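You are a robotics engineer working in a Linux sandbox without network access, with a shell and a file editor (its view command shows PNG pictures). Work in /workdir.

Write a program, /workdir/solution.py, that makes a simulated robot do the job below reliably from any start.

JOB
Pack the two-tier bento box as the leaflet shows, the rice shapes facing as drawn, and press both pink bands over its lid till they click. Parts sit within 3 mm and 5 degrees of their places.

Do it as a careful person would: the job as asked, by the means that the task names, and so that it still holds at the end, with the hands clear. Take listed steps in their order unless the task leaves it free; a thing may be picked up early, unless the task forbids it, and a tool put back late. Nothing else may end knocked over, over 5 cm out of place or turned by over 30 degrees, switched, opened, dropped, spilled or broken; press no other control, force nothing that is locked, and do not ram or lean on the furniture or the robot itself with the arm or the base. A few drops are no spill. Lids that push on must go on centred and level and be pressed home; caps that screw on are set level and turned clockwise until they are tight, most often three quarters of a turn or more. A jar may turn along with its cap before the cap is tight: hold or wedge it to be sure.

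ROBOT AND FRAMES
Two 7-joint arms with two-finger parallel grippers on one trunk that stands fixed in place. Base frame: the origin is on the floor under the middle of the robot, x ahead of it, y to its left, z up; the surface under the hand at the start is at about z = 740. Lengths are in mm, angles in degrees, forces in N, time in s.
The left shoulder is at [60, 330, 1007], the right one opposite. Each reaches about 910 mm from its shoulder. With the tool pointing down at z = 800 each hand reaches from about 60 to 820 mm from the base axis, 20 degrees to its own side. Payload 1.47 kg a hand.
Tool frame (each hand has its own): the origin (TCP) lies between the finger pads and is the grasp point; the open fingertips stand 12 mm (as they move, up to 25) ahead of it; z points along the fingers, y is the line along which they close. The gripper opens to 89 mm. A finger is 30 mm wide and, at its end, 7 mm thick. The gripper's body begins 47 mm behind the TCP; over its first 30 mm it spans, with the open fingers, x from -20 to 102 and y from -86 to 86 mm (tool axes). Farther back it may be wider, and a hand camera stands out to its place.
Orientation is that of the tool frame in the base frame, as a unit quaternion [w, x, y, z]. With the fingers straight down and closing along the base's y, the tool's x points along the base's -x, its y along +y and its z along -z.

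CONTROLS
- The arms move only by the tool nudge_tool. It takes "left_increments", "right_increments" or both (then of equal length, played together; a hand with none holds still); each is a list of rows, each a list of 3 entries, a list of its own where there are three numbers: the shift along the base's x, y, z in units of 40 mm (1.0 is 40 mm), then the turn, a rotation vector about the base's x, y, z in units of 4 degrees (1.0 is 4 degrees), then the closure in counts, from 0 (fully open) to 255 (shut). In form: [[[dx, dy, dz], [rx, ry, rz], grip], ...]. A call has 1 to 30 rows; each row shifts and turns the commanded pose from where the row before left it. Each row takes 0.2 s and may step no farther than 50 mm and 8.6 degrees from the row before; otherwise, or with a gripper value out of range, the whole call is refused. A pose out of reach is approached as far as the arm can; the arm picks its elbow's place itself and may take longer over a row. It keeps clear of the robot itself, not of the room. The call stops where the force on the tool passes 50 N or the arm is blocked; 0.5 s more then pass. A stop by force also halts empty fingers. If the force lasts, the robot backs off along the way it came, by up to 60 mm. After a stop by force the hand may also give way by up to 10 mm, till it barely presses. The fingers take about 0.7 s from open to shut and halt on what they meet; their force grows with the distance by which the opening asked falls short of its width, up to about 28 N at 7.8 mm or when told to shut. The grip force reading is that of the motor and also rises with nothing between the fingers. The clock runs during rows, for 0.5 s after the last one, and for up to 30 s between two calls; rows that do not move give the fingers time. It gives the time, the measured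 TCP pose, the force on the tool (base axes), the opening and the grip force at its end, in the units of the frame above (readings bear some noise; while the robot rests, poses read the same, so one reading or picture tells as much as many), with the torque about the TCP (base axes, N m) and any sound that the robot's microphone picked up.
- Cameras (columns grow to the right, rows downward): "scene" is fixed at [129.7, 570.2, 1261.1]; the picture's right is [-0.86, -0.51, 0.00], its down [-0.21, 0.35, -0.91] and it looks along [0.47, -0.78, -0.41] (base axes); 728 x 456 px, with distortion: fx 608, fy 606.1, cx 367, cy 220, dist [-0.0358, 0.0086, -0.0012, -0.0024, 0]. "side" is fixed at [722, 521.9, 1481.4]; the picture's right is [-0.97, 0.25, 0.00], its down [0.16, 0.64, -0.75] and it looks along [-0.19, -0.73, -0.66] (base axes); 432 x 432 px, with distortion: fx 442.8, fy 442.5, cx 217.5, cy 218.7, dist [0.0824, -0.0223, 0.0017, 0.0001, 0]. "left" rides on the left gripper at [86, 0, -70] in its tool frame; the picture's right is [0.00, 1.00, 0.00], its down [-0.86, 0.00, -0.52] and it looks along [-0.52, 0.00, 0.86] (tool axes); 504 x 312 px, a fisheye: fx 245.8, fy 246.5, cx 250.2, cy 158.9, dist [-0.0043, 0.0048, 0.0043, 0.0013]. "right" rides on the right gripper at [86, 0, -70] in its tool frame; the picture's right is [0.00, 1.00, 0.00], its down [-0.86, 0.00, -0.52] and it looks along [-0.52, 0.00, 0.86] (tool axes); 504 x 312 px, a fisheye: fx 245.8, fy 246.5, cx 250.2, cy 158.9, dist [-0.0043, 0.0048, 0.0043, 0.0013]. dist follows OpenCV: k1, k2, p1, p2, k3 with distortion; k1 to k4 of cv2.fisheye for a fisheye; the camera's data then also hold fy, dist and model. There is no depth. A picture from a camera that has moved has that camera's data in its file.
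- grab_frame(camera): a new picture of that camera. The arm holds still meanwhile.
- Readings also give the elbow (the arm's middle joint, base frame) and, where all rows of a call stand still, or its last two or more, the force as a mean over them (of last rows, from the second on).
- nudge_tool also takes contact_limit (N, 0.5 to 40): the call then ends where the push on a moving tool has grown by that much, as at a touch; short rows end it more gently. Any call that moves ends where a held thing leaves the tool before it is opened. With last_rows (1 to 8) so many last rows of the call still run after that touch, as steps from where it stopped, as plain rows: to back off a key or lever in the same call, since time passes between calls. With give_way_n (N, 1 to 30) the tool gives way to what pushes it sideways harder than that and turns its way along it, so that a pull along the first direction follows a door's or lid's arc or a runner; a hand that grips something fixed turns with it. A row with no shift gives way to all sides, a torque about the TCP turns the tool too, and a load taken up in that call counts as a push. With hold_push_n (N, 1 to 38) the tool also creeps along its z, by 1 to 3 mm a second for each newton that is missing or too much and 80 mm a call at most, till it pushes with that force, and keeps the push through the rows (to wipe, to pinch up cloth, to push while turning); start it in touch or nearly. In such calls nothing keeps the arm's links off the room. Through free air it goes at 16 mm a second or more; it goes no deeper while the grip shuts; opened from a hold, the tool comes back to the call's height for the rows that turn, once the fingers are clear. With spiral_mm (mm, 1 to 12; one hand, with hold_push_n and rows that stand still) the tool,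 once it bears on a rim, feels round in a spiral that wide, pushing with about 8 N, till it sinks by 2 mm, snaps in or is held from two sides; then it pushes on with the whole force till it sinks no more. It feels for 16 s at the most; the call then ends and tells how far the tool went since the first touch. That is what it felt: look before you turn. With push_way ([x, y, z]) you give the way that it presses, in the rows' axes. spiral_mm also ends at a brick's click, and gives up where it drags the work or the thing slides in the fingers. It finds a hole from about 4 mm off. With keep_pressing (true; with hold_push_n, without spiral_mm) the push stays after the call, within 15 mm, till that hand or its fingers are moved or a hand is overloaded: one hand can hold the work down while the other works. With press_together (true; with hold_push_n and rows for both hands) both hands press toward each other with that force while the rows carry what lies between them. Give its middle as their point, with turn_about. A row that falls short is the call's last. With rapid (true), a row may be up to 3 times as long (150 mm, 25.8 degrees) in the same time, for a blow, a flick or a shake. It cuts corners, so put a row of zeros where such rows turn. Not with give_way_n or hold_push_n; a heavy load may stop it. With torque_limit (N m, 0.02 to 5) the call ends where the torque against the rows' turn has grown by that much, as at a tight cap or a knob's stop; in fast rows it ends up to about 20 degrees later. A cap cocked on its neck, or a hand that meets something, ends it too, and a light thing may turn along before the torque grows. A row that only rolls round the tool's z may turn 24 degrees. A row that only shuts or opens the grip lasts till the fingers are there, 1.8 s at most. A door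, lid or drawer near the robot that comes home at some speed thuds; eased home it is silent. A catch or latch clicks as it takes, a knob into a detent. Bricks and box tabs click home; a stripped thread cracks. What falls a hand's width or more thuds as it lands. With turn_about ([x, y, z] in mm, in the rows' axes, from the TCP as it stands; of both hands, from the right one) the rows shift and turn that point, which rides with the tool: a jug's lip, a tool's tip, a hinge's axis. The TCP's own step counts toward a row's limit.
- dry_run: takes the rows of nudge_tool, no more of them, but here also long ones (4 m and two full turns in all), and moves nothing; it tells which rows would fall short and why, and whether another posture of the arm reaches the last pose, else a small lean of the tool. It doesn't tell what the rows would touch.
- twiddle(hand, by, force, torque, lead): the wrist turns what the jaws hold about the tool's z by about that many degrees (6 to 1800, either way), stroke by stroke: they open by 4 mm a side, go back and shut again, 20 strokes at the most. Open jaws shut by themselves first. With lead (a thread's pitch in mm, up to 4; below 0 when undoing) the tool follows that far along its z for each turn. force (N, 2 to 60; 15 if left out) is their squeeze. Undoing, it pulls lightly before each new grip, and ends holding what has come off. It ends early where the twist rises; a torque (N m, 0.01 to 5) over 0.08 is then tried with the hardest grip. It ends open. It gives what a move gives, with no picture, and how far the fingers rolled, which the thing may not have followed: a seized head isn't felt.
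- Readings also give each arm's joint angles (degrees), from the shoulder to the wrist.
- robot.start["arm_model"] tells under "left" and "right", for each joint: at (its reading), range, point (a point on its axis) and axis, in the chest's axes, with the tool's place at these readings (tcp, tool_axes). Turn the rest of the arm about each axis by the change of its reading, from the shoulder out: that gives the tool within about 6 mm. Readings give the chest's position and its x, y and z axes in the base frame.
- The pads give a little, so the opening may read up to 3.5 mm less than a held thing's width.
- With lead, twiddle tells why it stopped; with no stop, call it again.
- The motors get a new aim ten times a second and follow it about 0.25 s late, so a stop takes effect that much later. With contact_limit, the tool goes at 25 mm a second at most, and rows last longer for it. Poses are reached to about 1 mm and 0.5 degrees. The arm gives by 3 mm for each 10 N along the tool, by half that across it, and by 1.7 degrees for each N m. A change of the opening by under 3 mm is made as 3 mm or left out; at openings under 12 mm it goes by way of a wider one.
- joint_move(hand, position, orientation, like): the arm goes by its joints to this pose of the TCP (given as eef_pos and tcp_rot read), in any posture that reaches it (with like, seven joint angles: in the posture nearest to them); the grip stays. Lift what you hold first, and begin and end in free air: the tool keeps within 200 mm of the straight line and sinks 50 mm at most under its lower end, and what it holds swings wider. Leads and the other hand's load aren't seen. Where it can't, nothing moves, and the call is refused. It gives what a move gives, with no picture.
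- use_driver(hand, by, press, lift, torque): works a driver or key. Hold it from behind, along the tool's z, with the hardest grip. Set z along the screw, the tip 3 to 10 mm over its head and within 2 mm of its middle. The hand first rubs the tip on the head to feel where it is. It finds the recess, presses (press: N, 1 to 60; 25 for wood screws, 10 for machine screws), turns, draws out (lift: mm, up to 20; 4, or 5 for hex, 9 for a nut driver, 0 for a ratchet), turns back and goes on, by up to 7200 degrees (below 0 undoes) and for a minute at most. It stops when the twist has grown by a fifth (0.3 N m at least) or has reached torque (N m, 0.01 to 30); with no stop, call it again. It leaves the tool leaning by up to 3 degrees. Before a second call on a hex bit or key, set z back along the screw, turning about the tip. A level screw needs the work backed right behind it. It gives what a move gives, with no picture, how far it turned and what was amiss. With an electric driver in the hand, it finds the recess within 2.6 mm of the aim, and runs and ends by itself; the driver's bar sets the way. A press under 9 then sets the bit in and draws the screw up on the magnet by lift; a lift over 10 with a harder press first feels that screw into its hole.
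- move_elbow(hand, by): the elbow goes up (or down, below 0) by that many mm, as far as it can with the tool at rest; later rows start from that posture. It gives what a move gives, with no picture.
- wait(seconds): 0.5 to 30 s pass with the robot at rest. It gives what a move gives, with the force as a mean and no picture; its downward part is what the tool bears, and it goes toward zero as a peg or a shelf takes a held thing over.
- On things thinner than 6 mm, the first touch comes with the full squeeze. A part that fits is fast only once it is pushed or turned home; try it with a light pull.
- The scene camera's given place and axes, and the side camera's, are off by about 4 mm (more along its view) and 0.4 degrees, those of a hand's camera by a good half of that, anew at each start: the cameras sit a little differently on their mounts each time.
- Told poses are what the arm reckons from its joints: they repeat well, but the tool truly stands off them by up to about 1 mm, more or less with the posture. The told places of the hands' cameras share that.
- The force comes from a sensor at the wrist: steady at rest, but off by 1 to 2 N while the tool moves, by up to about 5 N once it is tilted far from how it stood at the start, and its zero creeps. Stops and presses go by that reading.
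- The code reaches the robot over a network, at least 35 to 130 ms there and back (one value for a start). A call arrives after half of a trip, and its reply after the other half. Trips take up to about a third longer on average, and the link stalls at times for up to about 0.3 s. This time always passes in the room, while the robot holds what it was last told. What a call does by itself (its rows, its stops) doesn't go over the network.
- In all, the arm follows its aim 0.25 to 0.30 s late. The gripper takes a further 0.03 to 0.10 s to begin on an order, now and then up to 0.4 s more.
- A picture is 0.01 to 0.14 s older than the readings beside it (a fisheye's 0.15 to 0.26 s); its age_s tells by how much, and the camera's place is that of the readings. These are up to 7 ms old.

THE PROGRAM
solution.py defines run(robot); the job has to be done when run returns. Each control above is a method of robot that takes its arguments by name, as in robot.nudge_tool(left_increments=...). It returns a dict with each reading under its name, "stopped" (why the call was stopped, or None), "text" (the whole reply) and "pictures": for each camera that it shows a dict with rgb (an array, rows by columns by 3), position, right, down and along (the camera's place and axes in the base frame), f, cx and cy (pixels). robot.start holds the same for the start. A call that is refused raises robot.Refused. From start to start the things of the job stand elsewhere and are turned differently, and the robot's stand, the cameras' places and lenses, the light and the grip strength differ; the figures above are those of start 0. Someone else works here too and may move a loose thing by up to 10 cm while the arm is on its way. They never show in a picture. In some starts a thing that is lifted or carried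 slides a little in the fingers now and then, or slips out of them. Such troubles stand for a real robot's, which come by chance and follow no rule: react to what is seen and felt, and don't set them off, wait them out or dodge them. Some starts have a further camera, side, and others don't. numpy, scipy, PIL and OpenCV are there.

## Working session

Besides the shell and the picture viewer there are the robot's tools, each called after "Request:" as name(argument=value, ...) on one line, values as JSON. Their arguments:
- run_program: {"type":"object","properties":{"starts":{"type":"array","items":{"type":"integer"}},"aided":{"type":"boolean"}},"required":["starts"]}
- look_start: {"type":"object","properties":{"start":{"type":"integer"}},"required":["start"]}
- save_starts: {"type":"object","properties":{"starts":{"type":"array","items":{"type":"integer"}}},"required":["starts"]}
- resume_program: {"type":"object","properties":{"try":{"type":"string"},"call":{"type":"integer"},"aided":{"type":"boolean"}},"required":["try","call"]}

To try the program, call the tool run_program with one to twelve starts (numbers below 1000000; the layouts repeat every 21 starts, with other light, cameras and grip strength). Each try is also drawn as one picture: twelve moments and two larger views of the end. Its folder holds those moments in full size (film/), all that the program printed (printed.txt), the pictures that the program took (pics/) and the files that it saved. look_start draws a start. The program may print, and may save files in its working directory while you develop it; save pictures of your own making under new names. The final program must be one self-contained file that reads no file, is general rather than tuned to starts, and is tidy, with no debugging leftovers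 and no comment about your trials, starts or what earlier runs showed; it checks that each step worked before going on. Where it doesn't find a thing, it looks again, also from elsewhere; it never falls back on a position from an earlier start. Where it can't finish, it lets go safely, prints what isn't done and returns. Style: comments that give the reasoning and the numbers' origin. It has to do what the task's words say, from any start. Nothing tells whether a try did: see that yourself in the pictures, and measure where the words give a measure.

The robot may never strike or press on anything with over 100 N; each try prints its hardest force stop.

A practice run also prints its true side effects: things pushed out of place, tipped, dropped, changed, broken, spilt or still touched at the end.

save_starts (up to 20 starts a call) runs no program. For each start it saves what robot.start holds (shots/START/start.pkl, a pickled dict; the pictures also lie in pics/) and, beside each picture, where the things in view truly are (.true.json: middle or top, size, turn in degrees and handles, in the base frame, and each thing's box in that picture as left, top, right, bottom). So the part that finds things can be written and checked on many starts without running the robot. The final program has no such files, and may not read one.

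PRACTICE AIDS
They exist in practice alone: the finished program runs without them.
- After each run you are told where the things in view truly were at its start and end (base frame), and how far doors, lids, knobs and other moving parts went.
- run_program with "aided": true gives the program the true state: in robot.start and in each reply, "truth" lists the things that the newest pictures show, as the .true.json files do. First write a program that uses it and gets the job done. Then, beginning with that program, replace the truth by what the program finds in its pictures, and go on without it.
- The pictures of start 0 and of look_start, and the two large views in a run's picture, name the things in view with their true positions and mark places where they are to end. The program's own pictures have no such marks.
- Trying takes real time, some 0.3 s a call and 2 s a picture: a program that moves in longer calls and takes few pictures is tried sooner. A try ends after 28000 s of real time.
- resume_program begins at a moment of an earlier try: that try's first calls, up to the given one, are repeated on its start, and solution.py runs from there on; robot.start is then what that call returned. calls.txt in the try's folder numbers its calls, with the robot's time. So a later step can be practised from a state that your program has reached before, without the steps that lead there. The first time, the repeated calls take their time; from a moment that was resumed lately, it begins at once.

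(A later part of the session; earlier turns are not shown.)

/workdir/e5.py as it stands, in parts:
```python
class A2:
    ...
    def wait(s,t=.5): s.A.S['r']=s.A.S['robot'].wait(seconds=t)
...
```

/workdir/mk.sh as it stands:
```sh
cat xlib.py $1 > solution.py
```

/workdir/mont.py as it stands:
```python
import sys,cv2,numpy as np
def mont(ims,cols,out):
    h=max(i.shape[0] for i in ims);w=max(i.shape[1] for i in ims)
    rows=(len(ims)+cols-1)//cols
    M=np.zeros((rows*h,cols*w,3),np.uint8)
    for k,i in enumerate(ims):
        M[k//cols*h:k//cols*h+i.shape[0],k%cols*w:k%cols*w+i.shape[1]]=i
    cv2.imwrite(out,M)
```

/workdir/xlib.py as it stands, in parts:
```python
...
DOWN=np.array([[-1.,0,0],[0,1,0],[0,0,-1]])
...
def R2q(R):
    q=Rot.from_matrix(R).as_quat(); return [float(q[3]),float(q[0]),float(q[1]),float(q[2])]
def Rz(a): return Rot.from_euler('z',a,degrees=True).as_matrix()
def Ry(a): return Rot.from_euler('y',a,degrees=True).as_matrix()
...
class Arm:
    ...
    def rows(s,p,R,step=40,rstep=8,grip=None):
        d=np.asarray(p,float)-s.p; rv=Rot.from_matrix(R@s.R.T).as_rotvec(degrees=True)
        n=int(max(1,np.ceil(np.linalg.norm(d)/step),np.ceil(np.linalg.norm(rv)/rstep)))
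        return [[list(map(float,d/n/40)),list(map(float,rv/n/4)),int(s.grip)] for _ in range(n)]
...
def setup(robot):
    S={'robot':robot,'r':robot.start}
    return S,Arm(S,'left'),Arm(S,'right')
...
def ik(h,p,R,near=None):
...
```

View /workdir/v/a.png

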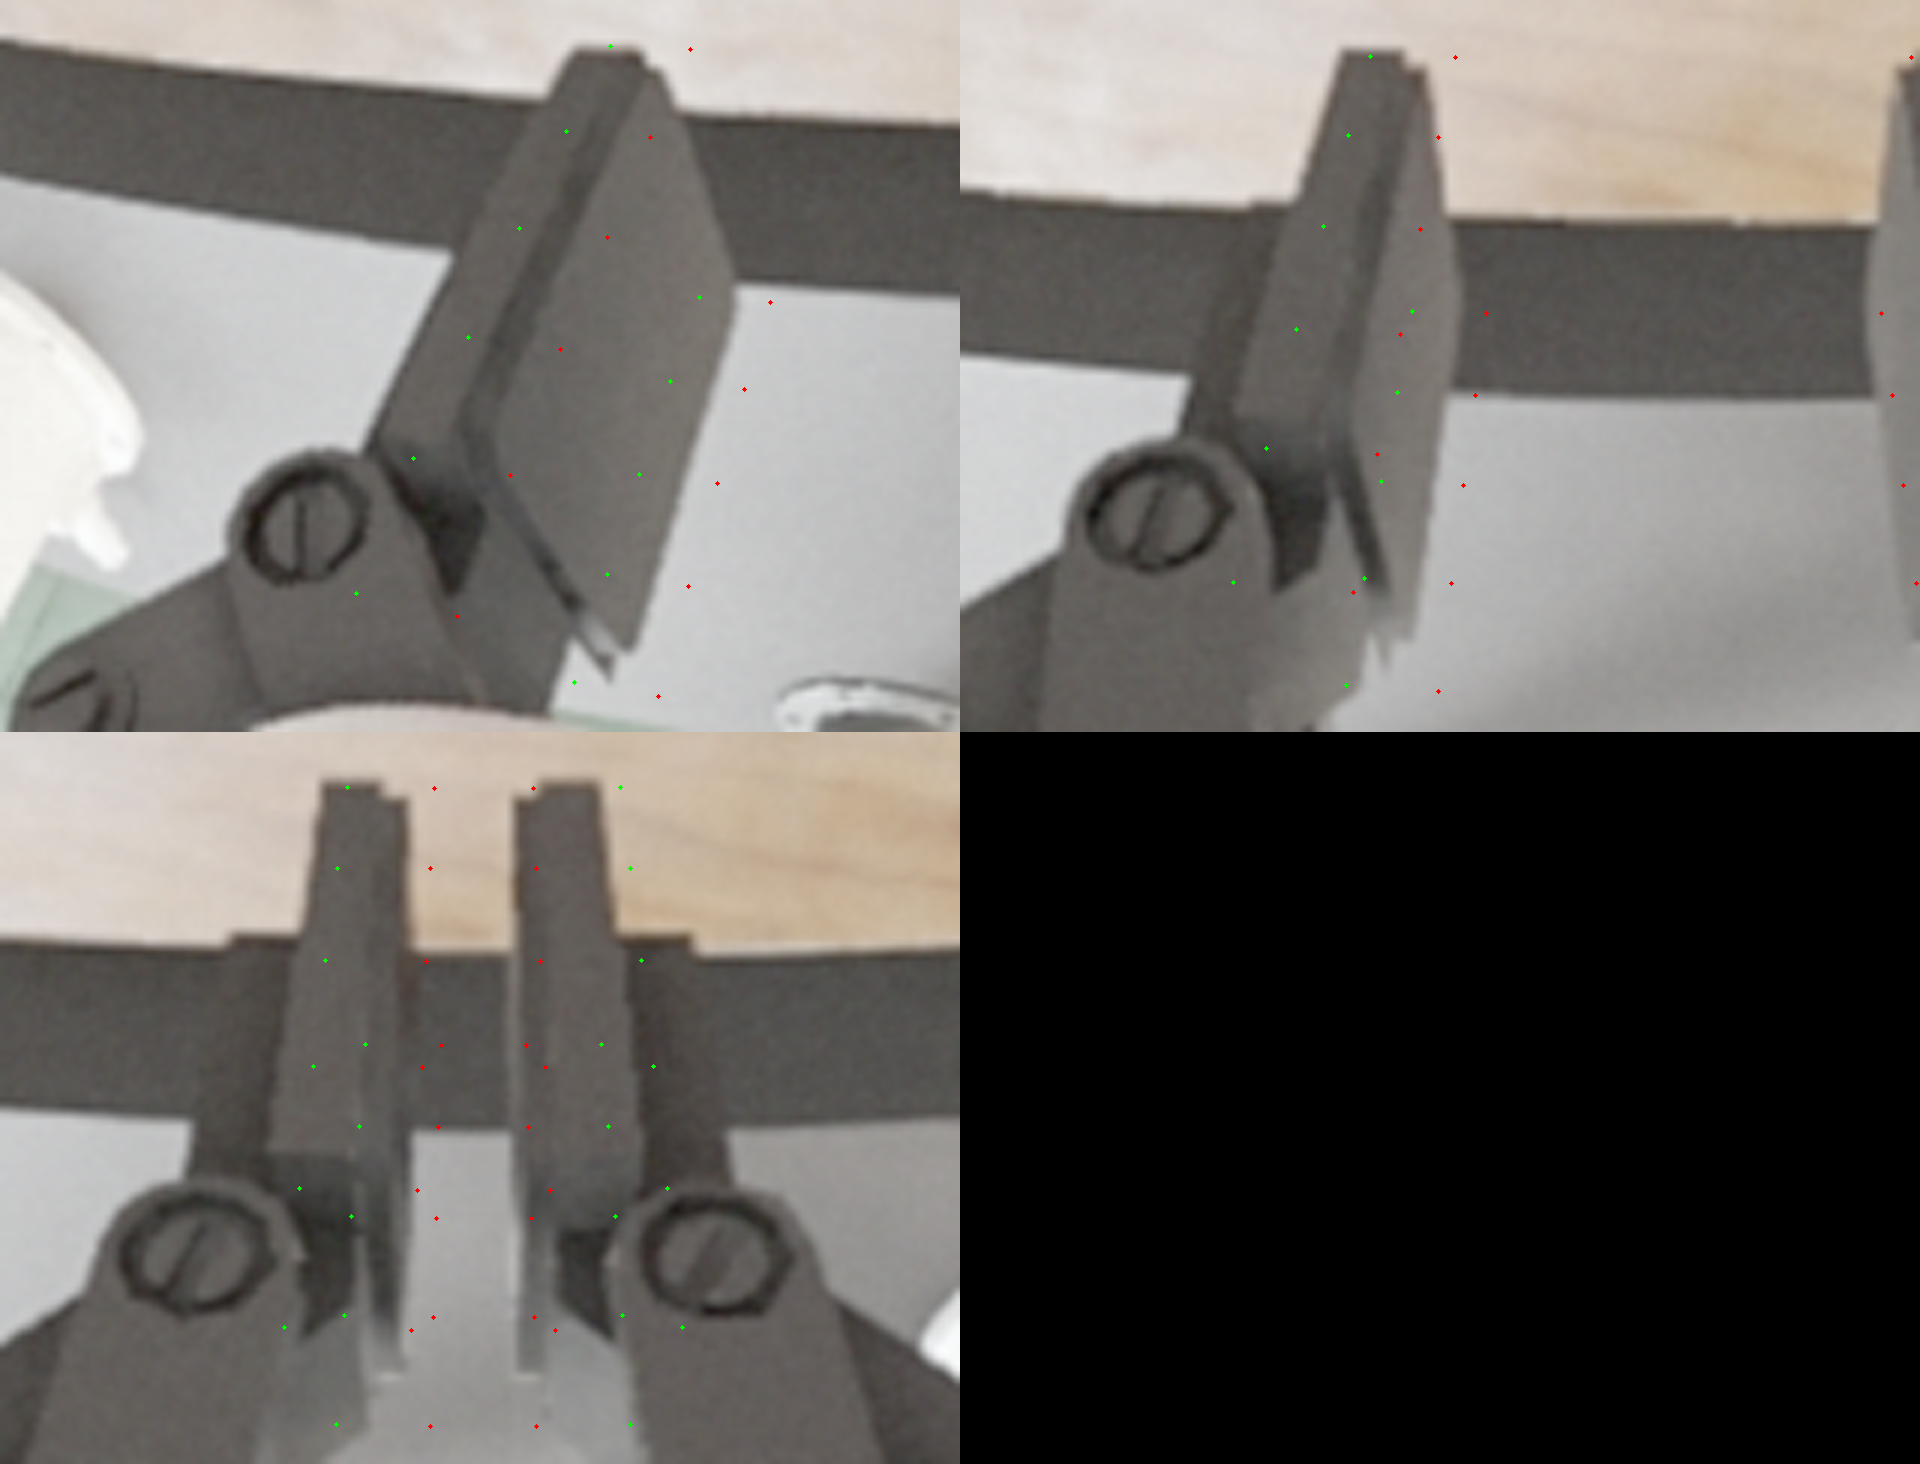

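```bash
cd /workdir
cat > e6.py <<'E'
def run(robot):
    S,L,Rr=setup(robot)
    def J(A,p,yaw,tilt=0,look=True):
        R=Rz(yaw)@Ry(-tilt)@DOWN;q=ik(A.h,np.array(p,float),R)
        if q is None: print('no ik',p);return
        try: S['r']=robot.joint_move(hand=A.h,position=[float(v) for v in p],orientation=R2q(R),like=[float(v) for v in q])
        except robot.Refused as e: print('ref',p,e);return
        if S['r']['stopped']: print(p,S['r']['stopped'])
        if look: robot.wait(seconds=.5);robot.grab_frame(camera=A.h)
    S['r']=robot.nudge_tool(right_increments=Rr.rows([400,-300,1040],Rr.R))
    J(Rr,[320,-300,1000],270,look=False)
    J(L,[430,60,990],90)
    J(L,[690,190,970],90)
    J(L,[690,170,970],270)
    J(L,[430,120,990],270)
    J(L,[320,380,1000],270,look=False)
    J(Rr,[430,-340,990],270)
    J(Rr,[430,-130,990],270)
    J(Rr,[640,-90,970],270)
    J(Rr,[720,-280,960],270)
    J(Rr,[600,-380,960],270)
    J(Rr,[720,-340,960],25,8)
    J(Rr,[690,-140,970],40,5)
    J(Rr,[540,-250,990],90)
    J(Rr,[400,-300,990],30)
E
sh mk.sh e6.py
```

```text
(no output)
```

Request:
run_program(starts=[0,2])

```text
start 0: the program ran to its end; ended at 60 s after 42 calls; force stops 0; side effects: none; picture: runs/009_start0/film.png
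truly, at the start (base frame, mm): bento box middle [670.0, -225.0, 763.0], turned -90.0 degrees; upper bento tier middle [762.0, 23.0, 766.0], turned 99.0 degrees; bento lid middle [794.0, -211.0, 760.0], turned -90.0 degrees; green divider middle [504.0, 0.0, 764.0], turned -82.0 degrees; green divider middle [509.0, -39.0, 764.0], turned -82.0 degrees; green divider middle [515.0, -79.0, 764.0], turned -82.0 degrees; green divider middle [520.0, -119.0, 764.0], turned -82.0 degrees; heart onigiri middle [647.0, -405.0, 762.0], turned 13.0 degrees; heart onigiri middle [379.0, -505.0, 753.0], turned -75.0 degrees; triangle onigiri middle [527.0, -314.0, 753.0], turned -70.0 degrees; orange food cup middle [371.0, -341.0, 750.0], turned 97.0 degrees; omelette roll middle [649.0, -483.0, 762.0], turned -76.0 degrees; orange food cup middle [752.0, -361.0, 759.0], turned -114.0 degrees; omelette roll middle [536.0, -462.0, 762.0], turned -120.0 degrees; cherry tomato middle [447.0, -453.0, 752.0], turned -81.0 degrees; meatball middle [743.0, -566.0, 752.0], turned -60.0 degrees
truly, at the end (base frame, mm): bento box middle [670.0, -225.0, 763.0], turned -90.0 degrees; upper bento tier middle [762.0, 23.0, 766.0], turned 99.0 degrees; bento lid middle [794.0, -211.0, 760.0], turned -90.0 degrees; green divider middle [504.0, 0.0, 764.0], turned -82.0 degrees; green divider middle [509.0, -39.0, 764.0], turned -82.0 degrees; green divider middle [515.0, -79.0, 764.0], turned -82.0 degrees; green divider middle [520.0, -119.0, 764.0], turned -82.0 degrees; heart onigiri middle [647.0, -405.0, 762.0], turned 13.0 degrees; heart onigiri middle [379.0, -505.0, 753.0], turned -75.0 degrees; triangle onigiri middle [527.0, -314.0, 753.0], turned -70.0 degrees; orange food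 cup middle [371.0, -341.0, 750.0], turned 97.0 degrees; omelette roll middle [649.0, -483.0, 762.0], turned -76.0 degrees; orange food cup middle [752.0, -361.0, 759.0], turned -114.0 degrees; omelette roll middle [536.0, -462.0, 762.0], turned -120.0 degrees; cherry tomato middle [447.0, -453.0, 752.0], turned -81.0 degrees; meatball middle [743.0, -566.0, 752.0], turned -60.0 degrees

start 2: the program ran to its end; ended at 59 s after 42 calls; force stops 0; side effects: none; picture: runs/009_start2/film.png
truly, at the start (base frame, mm): bento box middle [669.0, -218.0, 763.0], turned -88.0 degrees; upper bento tier middle [766.0, 21.0, 766.0], turned 104.0 degrees; bento lid middle [800.0, -225.0, 760.0], turned -92.0 degrees; green divider middle [621.0, 39.0, 764.0], turned -84.0 degrees; green divider middle [625.0, -1.0, 764.0], turned -84.0 degrees; green divider middle [629.0, -41.0, 764.0], turned -84.0 degrees; green divider middle [633.0, -81.0, 764.0], turned -84.0 degrees; heart onigiri middle [538.0, -438.0, 762.0], turned 136.0 degrees; heart onigiri middle [574.0, -527.0, 762.0], turned 35.0 degrees; triangle onigiri middle [826.0, -516.0, 762.0], turned 81.0 degrees; orange food cup middle [547.0, -114.0, 750.0], turned -12.0 degrees; omelette roll middle [609.0, -421.0, 762.0], turned -57.0 degrees; orange food cup middle [654.0, -525.0, 759.0], turned -17.0 degrees; omelette roll middle [690.0, -423.0, 762.0], turned -5.0 degrees; cherry tomato middle [405.0, -381.0, 752.0], turned 85.0 degrees; meatball middle [837.0, -343.0, 753.0], turned -27.0 degrees
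truly, at the end (base frame, mm): bento box middle [669.0, -218.0, 763.0], turned -88.0 degrees; upper bento tier middle [766.0, 21.0, 766.0], turned 104.0 degrees; bento lid middle [800.0, -225.0, 760.0], turned -92.0 degrees; green divider middle [621.0, 39.0, 764.0], turned -84.0 degrees; green divider middle [625.0, -1.0, 764.0], turned -84.0 degrees; green divider middle [629.0, -41.0, 764.0], turned -84.0 degrees; green divider middle [633.0, -81.0, 764.0], turned -84.0 degrees; heart onigiri middle [538.0, -438.0, 762.0], turned 136.0 degrees; heart onigiri middle [574.0, -527.0, 762.0], turned 35.0 degrees; triangle onigiri middle [826.0, -516.0, 762.0], turned 81.0 degrees; orange food cup middle [547.0, -114.0, 750.0], turned -12.0 degrees; omelette roll middle [609.0, -421.0, 762.0], turned -57.0 degrees; orange food cup middle [654.0, -525.0, 759.0], turned -17.0 degrees; omelette roll middle [690.0, -423.0, 762.0], turned -5.0 degrees; cherry tomato middle [405.0, -381.0, 752.0], turned 85.0 degrees; meatball middle [837.0, -343.0, 753.0], turned -27.0 degrees
```

```bash
cd /workdir; cat runs/009_start2/printed.txt; python3 - <<'E'
from mont import *
import glob
fs=sorted(glob.glob('runs/009_start2/pics/*.png'))[4:]
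mont([cv2.imread(f) for f in fs[1:]],3,'v/a.png')
E
```

```text
(no output)
```

View /workdir/v/a.png

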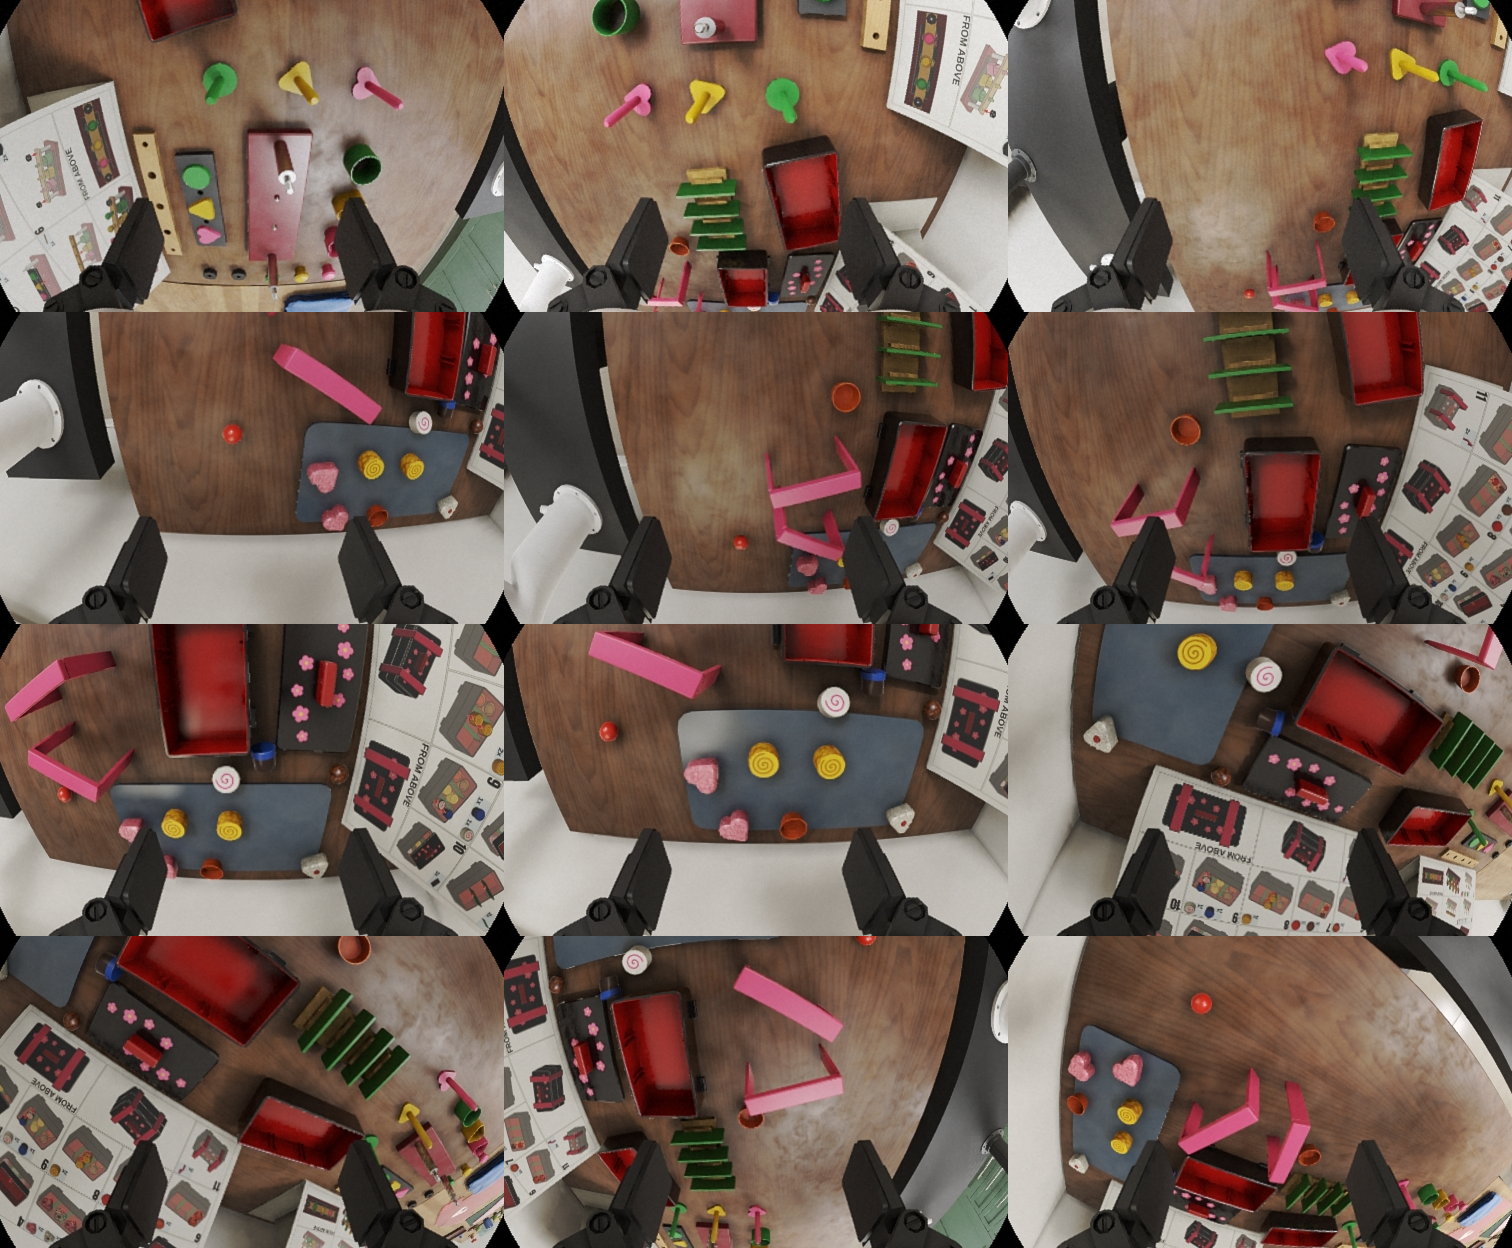

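Request:
run_program(starts=[1,3,4,5,6,7,8,9,10,11,12])

```text
start 1: the program ran to its end; ended at 55 s after 42 calls; force stops 0; side effects: none; picture: runs/010_start1/film.png
truly, at the start (base frame, mm): bento box middle [672.0, -107.0, 763.0], turned -90.0 degrees; upper bento tier middle [717.0, 97.0, 766.0], turned 75.0 degrees; bento lid middle [800.0, -125.0, 760.0], turned -92.0 degrees; green divider middle [564.0, 146.0, 764.0], turned -116.0 degrees; green divider middle [547.0, 110.0, 764.0], turned -116.0 degrees; green divider middle [529.0, 74.0, 764.0], turned -116.0 degrees; green divider middle [512.0, 38.0, 764.0], turned -116.0 degrees; heart onigiri middle [590.0, -464.0, 753.0], turned 21.0 degrees; heart onigiri middle [510.0, -378.0, 762.0], turned 105.0 degrees; triangle onigiri middle [444.0, -244.0, 753.0], turned 119.0 degrees; orange food cup middle [422.0, -427.0, 750.0], turned -60.0 degrees; omelette roll middle [842.0, -436.0, 758.0], turned 139.0 degrees; orange food cup middle [419.0, -340.0, 750.0], turned 128.0 degrees; omelette roll middle [616.0, -391.0, 762.0], turned 129.0 degrees; cherry tomato middle [658.0, -246.0, 752.0], turned 40.0 degrees; meatball middle [757.0, -228.0, 752.0], turned 136.0 degrees
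truly, at the end (base frame, mm): bento box middle [672.0, -107.0, 763.0], turned -90.0 degrees; upper bento tier middle [717.0, 97.0, 766.0], turned 75.0 degrees; bento lid middle [800.0, -125.0, 760.0], turned -92.0 degrees; green divider middle [564.0, 146.0, 764.0], turned -116.0 degrees; green divider middle [547.0, 110.0, 764.0], turned -116.0 degrees; green divider middle [529.0, 74.0, 764.0], turned -116.0 degrees; green divider middle [512.0, 38.0, 764.0], turned -116.0 degrees; heart onigiri middle [590.0, -464.0, 753.0], turned 21.0 degrees; heart onigiri middle [510.0, -378.0, 762.0], turned 105.0 degrees; triangle onigiri middle [444.0, -244.0, 753.0], turned 119.0 degrees; orange food cup middle [422.0, -427.0, 750.0], turned -60.0 degrees; omelette roll middle [842.0, -436.0, 758.0], turned 139.0 degrees; orange food cup middle [419.0, -340.0, 750.0], turned 128.0 degrees; omelette roll middle [616.0, -391.0, 762.0], turned 129.0 degrees; cherry tomato middle [658.0, -246.0, 752.0], turned 40.0 degrees; meatball middle [757.0, -228.0, 752.0], turned 136.0 degrees

start 3: the program ran to its end; ended at 54 s after 42 calls; force stops 0; side effects: none; picture: runs/010_start3/film.png
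truly, at the start (base frame, mm): bento box middle [676.0, -135.0, 763.0], turned -87.0 degrees; upper bento tier middle [780.0, 110.0, 766.0], turned 76.0 degrees; bento lid middle [801.0, -112.0, 760.0], turned -91.0 degrees; green divider middle [638.0, 138.0, 764.0], turned -93.0 degrees; green divider middle [636.0, 98.0, 764.0], turned -93.0 degrees; green divider middle [634.0, 59.0, 764.0], turned -93.0 degrees; green divider middle [631.0, 19.0, 764.0], turned -93.0 degrees; heart onigiri middle [540.0, 45.0, 753.0], turned 98.0 degrees; heart onigiri middle [541.0, -456.0, 757.0], turned 68.0 degrees; triangle onigiri middle [726.0, -407.0, 762.0], turned -72.0 degrees; orange food cup middle [821.0, -276.0, 759.0], turned 4.0 degrees; omelette roll middle [904.0, -427.0, 753.0], turned -92.0 degrees; orange food cup middle [456.0, -238.0, 750.0], turned -133.0 degrees; omelette roll middle [639.0, -435.0, 762.0], turned 21.0 degrees; cherry tomato middle [458.0, -423.0, 752.0], turned -133.0 degrees; meatball middle [389.0, -328.0, 752.0], turned 121.0 degrees
truly, at the end (base frame, mm): bento box middle [676.0, -135.0, 763.0], turned -87.0 degrees; upper bento tier middle [780.0, 110.0, 766.0], turned 76.0 degrees; bento lid middle [801.0, -112.0, 760.0], turned -91.0 degrees; green divider middle [638.0, 138.0, 764.0], turned -93.0 degrees; green divider middle [636.0, 98.0, 764.0], turned -93.0 degrees; green divider middle [634.0, 59.0, 764.0], turned -93.0 degrees; green divider middle [631.0, 19.0, 764.0], turned -93.0 degrees; heart onigiri middle [540.0, 45.0, 753.0], turned 98.0 degrees; heart onigiri middle [541.0, -456.0, 757.0], turned 68.0 degrees; triangle onigiri middle [726.0, -407.0, 762.0], turned -72.0 degrees; orange food cup middle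 [821.0, -276.0, 759.0], turned 4.0 degrees; omelette roll middle [904.0, -427.0, 753.0], turned -92.0 degrees; orange food cup middle [456.0, -238.0, 750.0], turned -133.0 degrees; omelette roll middle [639.0, -435.0, 762.0], turned 21.0 degrees; cherry tomato middle [458.0, -423.0, 752.0], turned -133.0 degrees; meatball middle [389.0, -328.0, 752.0], turned 121.0 degrees

start 4: the program ran to its end; ended at 52 s after 42 calls; force stops 0; side effects: none; picture: runs/010_start4/film.png
truly, at the start (base frame, mm): bento box middle [670.0, -125.0, 763.0], turned -90.0 degrees; upper bento tier middle [733.0, 114.0, 766.0], turned -91.0 degrees; bento lid middle [792.0, -111.0, 760.0], turned -91.0 degrees; green divider middle [565.0, 169.0, 764.0], turned -67.0 degrees; green divider middle [581.0, 133.0, 764.0], turned -67.0 degrees; green divider middle [597.0, 96.0, 764.0], turned -67.0 degrees; green divider middle [613.0, 59.0, 764.0], turned -67.0 degrees; heart onigiri middle [801.0, -251.0, 760.0], turned 27.0 degrees; heart onigiri middle [551.0, -350.0, 762.0], turned -94.0 degrees; triangle onigiri middle [813.0, -343.0, 762.0], turned 8.0 degrees; orange food cup middle [556.0, -217.0, 750.0], turned 173.0 degrees; omelette roll middle [433.0, -355.0, 753.0], turned -23.0 degrees; orange food cup middle [711.0, -289.0, 759.0], turned -90.0 degrees; omelette roll middle [697.0, -411.0, 762.0], turned -19.0 degrees; cherry tomato middle [624.0, -358.0, 761.0], turned -173.0 degrees; meatball middle [422.0, -205.0, 752.0], turned 44.0 degrees
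truly, at the end (base frame, mm): bento box middle [670.0, -125.0, 763.0], turned -90.0 degrees; upper bento tier middle [733.0, 114.0, 766.0], turned -91.0 degrees; bento lid middle [792.0, -111.0, 760.0], turned -91.0 degrees; green divider middle [565.0, 169.0, 764.0], turned -67.0 degrees; green divider middle [581.0, 133.0, 764.0], turned -67.0 degrees; green divider middle [597.0, 96.0, 764.0], turned -67.0 degrees; green divider middle [613.0, 59.0, 764.0], turned -67.0 degrees; heart onigiri middle [801.0, -251.0, 760.0], turned 27.0 degrees; heart onigiri middle [551.0, -350.0, 762.0], turned -94.0 degrees; triangle onigiri middle [813.0, -343.0, 762.0], turned 8.0 degrees; orange food cup middle [556.0, -217.0, 750.0], turned 173.0 degrees; omelette roll middle [433.0, -355.0, 753.0], turned -23.0 degrees; orange food cup middle [711.0, -289.0, 759.0], turned -90.0 degrees; omelette roll middle [697.0, -411.0, 762.0], turned -19.0 degrees; cherry tomato middle [624.0, -358.0, 761.0], turned -173.0 degrees; meatball middle [422.0, -205.0, 752.0], turned 44.0 degrees

start 5: the program ran to its end; ended at 56 s after 42 calls; force stops 0; side effects: none; picture: runs/010_start5/film.png
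truly, at the start (base frame, mm): bento box middle [675.0, -132.0, 763.0], turned -90.0 degrees; upper bento tier middle [717.0, 110.0, 766.0], turned -86.0 degrees; bento lid middle [804.0, -152.0, 760.0], turned -91.0 degrees; green divider middle [544.0, 124.0, 764.0], turned -83.0 degrees; green divider middle [549.0, 84.0, 764.0], turned -83.0 degrees; green divider middle [553.0, 44.0, 764.0], turned -83.0 degrees; green divider middle [558.0, 4.0, 764.0], turned -83.0 degrees; heart onigiri middle [756.0, -293.0, 762.0], turned 137.0 degrees; heart onigiri middle [852.0, -403.0, 758.0], turned 10.0 degrees; triangle onigiri middle [546.0, -319.0, 762.0], turned -131.0 degrees; orange food cup middle [412.0, -428.0, 750.0], turned -124.0 degrees; omelette roll middle [557.0, -436.0, 762.0], turned -178.0 degrees; orange food cup middle [716.0, -434.0, 759.0], turned -144.0 degrees; omelette roll middle [631.0, -448.0, 759.0], turned -172.0 degrees; cherry tomato middle [793.0, -409.0, 761.0], turned -48.0 degrees; meatball middle [368.0, -280.0, 752.0], turned -90.0 degrees
truly, at the end (base frame, mm): bento box middle [675.0, -132.0, 763.0], turned -90.0 degrees; upper bento tier middle [717.0, 110.0, 766.0], turned -86.0 degrees; bento lid middle [804.0, -152.0, 760.0], turned -91.0 degrees; green divider middle [544.0, 124.0, 764.0], turned -83.0 degrees; green divider middle [549.0, 84.0, 764.0], turned -83.0 degrees; green divider middle [553.0, 44.0, 764.0], turned -83.0 degrees; green divider middle [558.0, 4.0, 764.0], turned -83.0 degrees; heart onigiri middle [756.0, -293.0, 762.0], turned 137.0 degrees; heart onigiri middle [852.0, -403.0, 758.0], turned 10.0 degrees; triangle onigiri middle [546.0, -319.0, 762.0], turned -131.0 degrees; orange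 food cup middle [412.0, -428.0, 750.0], turned -124.0 degrees; omelette roll middle [557.0, -436.0, 762.0], turned -178.0 degrees; orange food cup middle [716.0, -434.0, 759.0], turned -144.0 degrees; omelette roll middle [631.0, -448.0, 759.0], turned -172.0 degrees; cherry tomato middle [793.0, -409.0, 761.0], turned -48.0 degrees; meatball middle [368.0, -280.0, 752.0], turned -90.0 degrees

start 6: the program ran to its end; ended at 54 s after 42 calls; force stops 0; side effects: none; picture: runs/010_start6/film.png
truly, at the start (base frame, mm): bento box middle [667.0, -130.0, 763.0], turned -92.0 degrees; upper bento tier middle [771.0, 99.0, 766.0], turned -105.0 degrees; bento lid middle [800.0, -125.0, 760.0], turned -92.0 degrees; green divider middle [579.0, 146.0, 764.0], turned -60.0 degrees; green divider middle [599.0, 111.0, 764.0], turned -60.0 degrees; green divider middle [619.0, 77.0, 764.0], turned -60.0 degrees; green divider middle [640.0, 42.0, 764.0], turned -60.0 degrees; heart onigiri middle [732.0, -265.0, 762.0], turned 75.0 degrees; heart onigiri middle [501.0, -36.0, 753.0], turned -156.0 degrees; triangle onigiri middle [385.0, -340.0, 753.0], turned 18.0 degrees; orange food cup middle [455.0, -381.0, 750.0], turned -47.0 degrees; omelette roll middle [687.0, -415.0, 762.0], turned 96.0 degrees; orange food cup middle [621.0, -263.0, 759.0], turned -133.0 degrees; omelette roll middle [577.0, -389.0, 762.0], turned -60.0 degrees; cherry tomato middle [592.0, -468.0, 752.0], turned 47.0 degrees; meatball middle [884.0, -387.0, 752.0], turned -175.0 degrees
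truly, at the end (base frame, mm): bento box middle [667.0, -130.0, 763.0], turned -92.0 degrees; upper bento tier middle [771.0, 99.0, 766.0], turned -105.0 degrees; bento lid middle [800.0, -125.0, 760.0], turned -92.0 degrees; green divider middle [579.0, 146.0, 764.0], turned -60.0 degrees; green divider middle [599.0, 111.0, 764.0], turned -60.0 degrees; green divider middle [619.0, 77.0, 764.0], turned -60.0 degrees; green divider middle [640.0, 42.0, 764.0], turned -60.0 degrees; heart onigiri middle [732.0, -265.0, 762.0], turned 75.0 degrees; heart onigiri middle [501.0, -36.0, 753.0], turned -156.0 degrees; triangle onigiri middle [385.0, -340.0, 753.0], turned 18.0 degrees; orange food cup middle [455.0, -381.0, 750.0], turned -47.0 degrees; omelette roll middle [687.0, -415.0, 762.0], turned 96.0 degrees; orange food cup middle [621.0, -263.0, 759.0], turned -133.0 degrees; omelette roll middle [577.0, -389.0, 762.0], turned -60.0 degrees; cherry tomato middle [592.0, -468.0, 752.0], turned 47.0 degrees; meatball middle [884.0, -387.0, 752.0], turned -175.0 degrees

start 7: the program ran to its end; ended at 53 s after 42 calls; force stops 0; side effects: none; picture: runs/010_start7/film.png
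truly, at the start (base frame, mm): bento box middle [673.0, -123.0, 763.0], turned -91.0 degrees; upper bento tier middle [799.0, 117.0, 766.0], turned -92.0 degrees; bento lid middle [804.0, -128.0, 760.0], turned -89.0 degrees; green divider middle [539.0, 153.0, 764.0], turned -94.0 degrees; green divider middle [536.0, 113.0, 764.0], turned -94.0 degrees; green divider middle [533.0, 74.0, 764.0], turned -94.0 degrees; green divider middle [530.0, 34.0, 764.0], turned -94.0 degrees; heart onigiri middle [566.0, -246.0, 759.0], turned 12.0 degrees; heart onigiri middle [522.0, -448.0, 760.0], turned -132.0 degrees; triangle onigiri middle [458.0, -279.0, 753.0], turned -94.0 degrees; orange food cup middle [494.0, -150.0, 750.0], turned -86.0 degrees; omelette roll middle [569.0, -363.0, 762.0], turned 5.0 degrees; orange food cup middle [882.0, -394.0, 750.0], turned -158.0 degrees; omelette roll middle [710.0, -273.0, 762.0], turned 97.0 degrees; cherry tomato middle [669.0, -465.0, 752.0], turned 64.0 degrees; meatball middle [532.0, -313.0, 761.0], turned 160.0 degrees
truly, at the end (base frame, mm): bento box middle [673.0, -123.0, 763.0], turned -91.0 degrees; upper bento tier middle [799.0, 117.0, 766.0], turned -92.0 degrees; bento lid middle [804.0, -128.0, 760.0], turned -89.0 degrees; green divider middle [539.0, 153.0, 764.0], turned -94.0 degrees; green divider middle [536.0, 113.0, 764.0], turned -94.0 degrees; green divider middle [533.0, 74.0, 764.0], turned -94.0 degrees; green divider middle [530.0, 34.0, 764.0], turned -94.0 degrees; heart onigiri middle [566.0, -246.0, 759.0], turned 12.0 degrees; heart onigiri middle [522.0, -448.0, 760.0], turned -132.0 degrees; triangle onigiri middle [458.0, -279.0, 753.0], turned -94.0 degrees; orange food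 cup middle [494.0, -150.0, 750.0], turned -86.0 degrees; omelette roll middle [569.0, -363.0, 762.0], turned 5.0 degrees; orange food cup middle [882.0, -394.0, 750.0], turned -158.0 degrees; omelette roll middle [710.0, -273.0, 762.0], turned 97.0 degrees; cherry tomato middle [669.0, -465.0, 752.0], turned 64.0 degrees; meatball middle [532.0, -313.0, 761.0], turned 160.0 degrees

start 8: the program ran to its end; ended at 55 s after 42 calls; force stops 0; side effects: none; picture: runs/010_start8/film.png
truly, at the start (base frame, mm): bento box middle [670.0, -125.0, 763.0], turned -90.0 degrees; upper bento tier middle [459.0, 60.0, 766.0], turned -60.0 degrees; bento lid middle [794.0, -114.0, 760.0], turned -92.0 degrees; green divider middle [676.0, 124.0, 764.0], turned -109.0 degrees; green divider middle [663.0, 86.0, 764.0], turned -109.0 degrees; green divider middle [651.0, 48.0, 764.0], turned -109.0 degrees; green divider middle [638.0, 10.0, 764.0], turned -109.0 degrees; heart onigiri middle [804.0, -348.0, 762.0], turned 99.0 degrees; heart onigiri middle [575.0, -244.0, 758.0], turned 88.0 degrees; triangle onigiri middle [363.0, -193.0, 753.0], turned 114.0 degrees; orange food cup middle [446.0, -462.0, 750.0], turned -22.0 degrees; omelette roll middle [606.0, -414.0, 762.0], turned 0.0 degrees; orange food cup middle [650.0, -247.0, 755.0], turned 16.0 degrees; omelette roll middle [429.0, -274.0, 753.0], turned 28.0 degrees; cherry tomato middle [743.0, -468.0, 752.0], turned 58.0 degrees; meatball middle [671.0, -394.0, 761.0], turned -16.0 degrees
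truly, at the end (base frame, mm): bento box middle [670.0, -125.0, 763.0], turned -90.0 degrees; upper bento tier middle [459.0, 60.0, 766.0], turned -60.0 degrees; bento lid middle [794.0, -114.0, 760.0], turned -92.0 degrees; green divider middle [676.0, 124.0, 764.0], turned -109.0 degrees; green divider middle [663.0, 86.0, 764.0], turned -109.0 degrees; green divider middle [651.0, 48.0, 764.0], turned -109.0 degrees; green divider middle [638.0, 10.0, 764.0], turned -109.0 degrees; heart onigiri middle [804.0, -348.0, 762.0], turned 99.0 degrees; heart onigiri middle [575.0, -244.0, 758.0], turned 88.0 degrees; triangle onigiri middle [363.0, -193.0, 753.0], turned 114.0 degrees; orange food cup middle [446.0, -462.0, 750.0], turned -22.0 degrees; omelette roll middle [606.0, -414.0, 762.0], turned 0.0 degrees; orange food cup middle [650.0, -247.0, 755.0], turned 16.0 degrees; omelette roll middle [429.0, -274.0, 753.0], turned 28.0 degrees; cherry tomato middle [743.0, -468.0, 752.0], turned 58.0 degrees; meatball middle [671.0, -394.0, 761.0], turned -16.0 degrees

start 9: the program ran to its end; ended at 52 s after 42 calls; force stops 0; side effects: none; picture: runs/010_start9/film.png
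truly, at the start (base frame, mm): bento box middle [670.0, -125.0, 763.0], turned -90.0 degrees; upper bento tier middle [512.0, 61.0, 766.0], turned 81.0 degrees; bento lid middle [800.0, -125.0, 760.0], turned -92.0 degrees; green divider middle [747.0, 167.0, 764.0], turned -95.0 degrees; green divider middle [743.0, 128.0, 764.0], turned -95.0 degrees; green divider middle [740.0, 88.0, 764.0], turned -95.0 degrees; green divider middle [736.0, 48.0, 764.0], turned -95.0 degrees; heart onigiri middle [523.0, -317.0, 762.0], turned 168.0 degrees; heart onigiri middle [690.0, -466.0, 753.0], turned 21.0 degrees; triangle onigiri middle [384.0, -293.0, 753.0], turned 124.0 degrees; orange food cup middle [394.0, -132.0, 750.0], turned 8.0 degrees; omelette roll middle [776.0, -325.0, 762.0], turned -1.0 degrees; orange food cup middle [772.0, -436.0, 759.0], turned 3.0 degrees; omelette roll middle [700.0, -391.0, 762.0], turned 53.0 degrees; cherry tomato middle [827.0, -270.0, 761.0], turned -150.0 degrees; meatball middle [462.0, -379.0, 752.0], turned -111.0 degrees
truly, at the end (base frame, mm): bento box middle [670.0, -125.0, 763.0], turned -90.0 degrees; upper bento tier middle [512.0, 61.0, 766.0], turned 81.0 degrees; bento lid middle [800.0, -125.0, 760.0], turned -92.0 degrees; green divider middle [747.0, 167.0, 764.0], turned -95.0 degrees; green divider middle [743.0, 128.0, 764.0], turned -95.0 degrees; green divider middle [740.0, 88.0, 764.0], turned -95.0 degrees; green divider middle [736.0, 48.0, 764.0], turned -95.0 degrees; heart onigiri middle [523.0, -317.0, 762.0], turned 168.0 degrees; heart onigiri middle [690.0, -466.0, 753.0], turned 21.0 degrees; triangle onigiri middle [384.0, -293.0, 753.0], turned 124.0 degrees; orange food cup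 middle [394.0, -132.0, 750.0], turned 8.0 degrees; omelette roll middle [776.0, -325.0, 762.0], turned -1.0 degrees; orange food cup middle [772.0, -436.0, 759.0], turned 3.0 degrees; omelette roll middle [700.0, -391.0, 762.0], turned 53.0 degrees; cherry tomato middle [827.0, -270.0, 761.0], turned -150.0 degrees; meatball middle [462.0, -379.0, 752.0], turned -111.0 degrees

start 10: the program ran to its end; ended at 56 s after 42 calls; force stops 0; side effects: none; picture: runs/010_start10/film.png
truly, at the start (base frame, mm): bento box middle [665.0, -146.0, 763.0], turned -89.0 degrees; upper bento tier middle [737.0, 129.0, 766.0], turned -76.0 degrees; bento lid middle [785.0, -108.0, 760.0], turned -90.0 degrees; green divider middle [568.0, 149.0, 764.0], turned -77.0 degrees; green divider middle [577.0, 110.0, 764.0], turned -77.0 degrees; green divider middle [586.0, 71.0, 764.0], turned -77.0 degrees; green divider middle [595.0, 32.0, 764.0], turned -77.0 degrees; heart onigiri middle [718.0, -281.0, 762.0], turned 41.0 degrees; heart onigiri middle [430.0, -265.0, 753.0], turned -177.0 degrees; triangle onigiri middle [629.0, -437.0, 762.0], turned 108.0 degrees; orange food cup middle [506.0, -212.0, 750.0], turned 114.0 degrees; omelette roll middle [386.0, -335.0, 753.0], turned 164.0 degrees; orange food cup middle [763.0, -429.0, 759.0], turned 80.0 degrees; omelette roll middle [820.0, -312.0, 762.0], turned -152.0 degrees; cherry tomato middle [398.0, -182.0, 752.0], turned 139.0 degrees; meatball middle [530.0, -418.0, 761.0], turned -127.0 degrees
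truly, at the end (base frame, mm): bento box middle [665.0, -146.0, 763.0], turned -89.0 degrees; upper bento tier middle [737.0, 129.0, 766.0], turned -76.0 degrees; bento lid middle [785.0, -108.0, 760.0], turned -90.0 degrees; green divider middle [568.0, 149.0, 764.0], turned -77.0 degrees; green divider middle [577.0, 110.0, 764.0], turned -77.0 degrees; green divider middle [586.0, 71.0, 764.0], turned -77.0 degrees; green divider middle [595.0, 32.0, 764.0], turned -77.0 degrees; heart onigiri middle [718.0, -281.0, 762.0], turned 41.0 degrees; heart onigiri middle [430.0, -265.0, 753.0], turned -177.0 degrees; triangle onigiri middle [629.0, -437.0, 762.0], turned 108.0 degrees; orange food cup middle [506.0, -212.0, 750.0], turned 114.0 degrees; omelette roll middle [386.0, -335.0, 753.0], turned 164.0 degrees; orange food cup middle [763.0, -429.0, 759.0], turned 80.0 degrees; omelette roll middle [820.0, -312.0, 762.0], turned -152.0 degrees; cherry tomato middle [398.0, -182.0, 752.0], turned 139.0 degrees; meatball middle [530.0, -418.0, 761.0], turned -127.0 degrees

start 11: the program ran to its end; ended at 54 s after 42 calls; force stops 0; side effects: none; picture: runs/010_start11/film.png
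truly, at the start (base frame, mm): bento box middle [670.0, -175.0, 763.0], turned -90.0 degrees; upper bento tier middle [676.0, 81.0, 766.0], turned -78.0 degrees; bento lid middle [800.0, -175.0, 760.0], turned -92.0 degrees; green divider middle [495.0, 47.0, 764.0], turned -99.0 degrees; green divider middle [489.0, 8.0, 764.0], turned -99.0 degrees; green divider middle [483.0, -32.0, 764.0], turned -99.0 degrees; green divider middle [477.0, -72.0, 764.0], turned -99.0 degrees; heart onigiri middle [476.0, -277.0, 753.0], turned 56.0 degrees; heart onigiri middle [544.0, -435.0, 762.0], turned 84.0 degrees; triangle onigiri middle [357.0, -317.0, 753.0], turned 28.0 degrees; orange food cup middle [652.0, -314.0, 759.0], turned 131.0 degrees; omelette roll middle [678.0, -522.0, 753.0], turned -64.0 degrees; orange food cup middle [566.0, -347.0, 759.0], turned -102.0 degrees; omelette roll middle [385.0, -468.0, 753.0], turned -33.0 degrees; cherry tomato middle [591.0, -537.0, 752.0], turned -105.0 degrees; meatball middle [553.0, -261.0, 752.0], turned -85.0 degrees
truly, at the end (base frame, mm): bento box middle [670.0, -175.0, 763.0], turned -90.0 degrees; upper bento tier middle [676.0, 81.0, 766.0], turned -78.0 degrees; bento lid middle [800.0, -175.0, 760.0], turned -92.0 degrees; green divider middle [495.0, 47.0, 764.0], turned -99.0 degrees; green divider middle [489.0, 8.0, 764.0], turned -99.0 degrees; green divider middle [483.0, -32.0, 764.0], turned -99.0 degrees; green divider middle [477.0, -72.0, 764.0], turned -99.0 degrees; heart onigiri middle [476.0, -277.0, 753.0], turned 56.0 degrees; heart onigiri middle [544.0, -435.0, 762.0], turned 84.0 degrees; triangle onigiri middle [357.0, -317.0, 753.0], turned 28.0 degrees; orange food cup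 middle [652.0, -314.0, 759.0], turned 131.0 degrees; omelette roll middle [678.0, -522.0, 753.0], turned -64.0 degrees; orange food cup middle [566.0, -347.0, 759.0], turned -102.0 degrees; omelette roll middle [385.0, -468.0, 753.0], turned -33.0 degrees; cherry tomato middle [591.0, -537.0, 752.0], turned -105.0 degrees; meatball middle [553.0, -261.0, 752.0], turned -85.0 degrees

start 12: the program ran to its end; ended at 53 s after 42 calls; force stops 0; side effects: none; picture: runs/010_start12/film.png
truly, at the start (base frame, mm): bento box middle [464.0, 36.0, 762.0], turned -180.0 degrees; upper bento tier middle [789.0, 164.0, 766.0], turned 175.0 degrees; bento lid middle [801.0, -148.0, 760.0], turned -91.0 degrees; green divider middle [620.0, 145.0, 764.0], turned -90.0 degrees; green divider middle [620.0, 105.0, 764.0], turned -90.0 degrees; green divider middle [620.0, 65.0, 764.0], turned -90.0 degrees; green divider middle [620.0, 25.0, 764.0], turned -90.0 degrees; heart onigiri middle [561.0, -265.0, 762.0], turned -113.0 degrees; heart onigiri middle [707.0, -218.0, 753.0], turned 57.0 degrees; triangle onigiri middle [605.0, -377.0, 762.0], turned 109.0 degrees; orange food cup middle [641.0, -74.0, 750.0], turned 65.0 degrees; omelette roll middle [678.0, -147.0, 753.0], turned -118.0 degrees; orange food cup middle [652.0, -454.0, 755.0], turned -92.0 degrees; omelette roll middle [506.0, -441.0, 758.0], turned -163.0 degrees; cherry tomato middle [744.0, -416.0, 761.0], turned -71.0 degrees; meatball middle [460.0, -312.0, 752.0], turned 158.0 degrees
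truly, at the end (base frame, mm): bento box middle [464.0, 36.0, 762.0], turned -180.0 degrees; upper bento tier middle [789.0, 164.0, 766.0], turned 175.0 degrees; bento lid middle [801.0, -148.0, 760.0], turned -91.0 degrees; green divider middle [620.0, 145.0, 764.0], turned -90.0 degrees; green divider middle [620.0, 105.0, 764.0], turned -90.0 degrees; green divider middle [620.0, 65.0, 764.0], turned -90.0 degrees; green divider middle [620.0, 25.0, 764.0], turned -90.0 degrees; heart onigiri middle [561.0, -265.0, 762.0], turned -113.0 degrees; heart onigiri middle [707.0, -218.0, 753.0], turned 57.0 degrees; triangle onigiri middle [605.0, -377.0, 762.0], turned 109.0 degrees; orange food cup middle [641.0, -74.0, 750.0], turned 65.0 degrees; omelette roll middle [678.0, -147.0, 753.0], turned -118.0 degrees; orange food cup middle [652.0, -454.0, 755.0], turned -92.0 degrees; omelette roll middle [506.0, -441.0, 758.0], turned -163.0 degrees; cherry tomato middle [744.0, -416.0, 761.0], turned -71.0 degrees; meatball middle [460.0, -312.0, 752.0], turned 158.0 degrees
```

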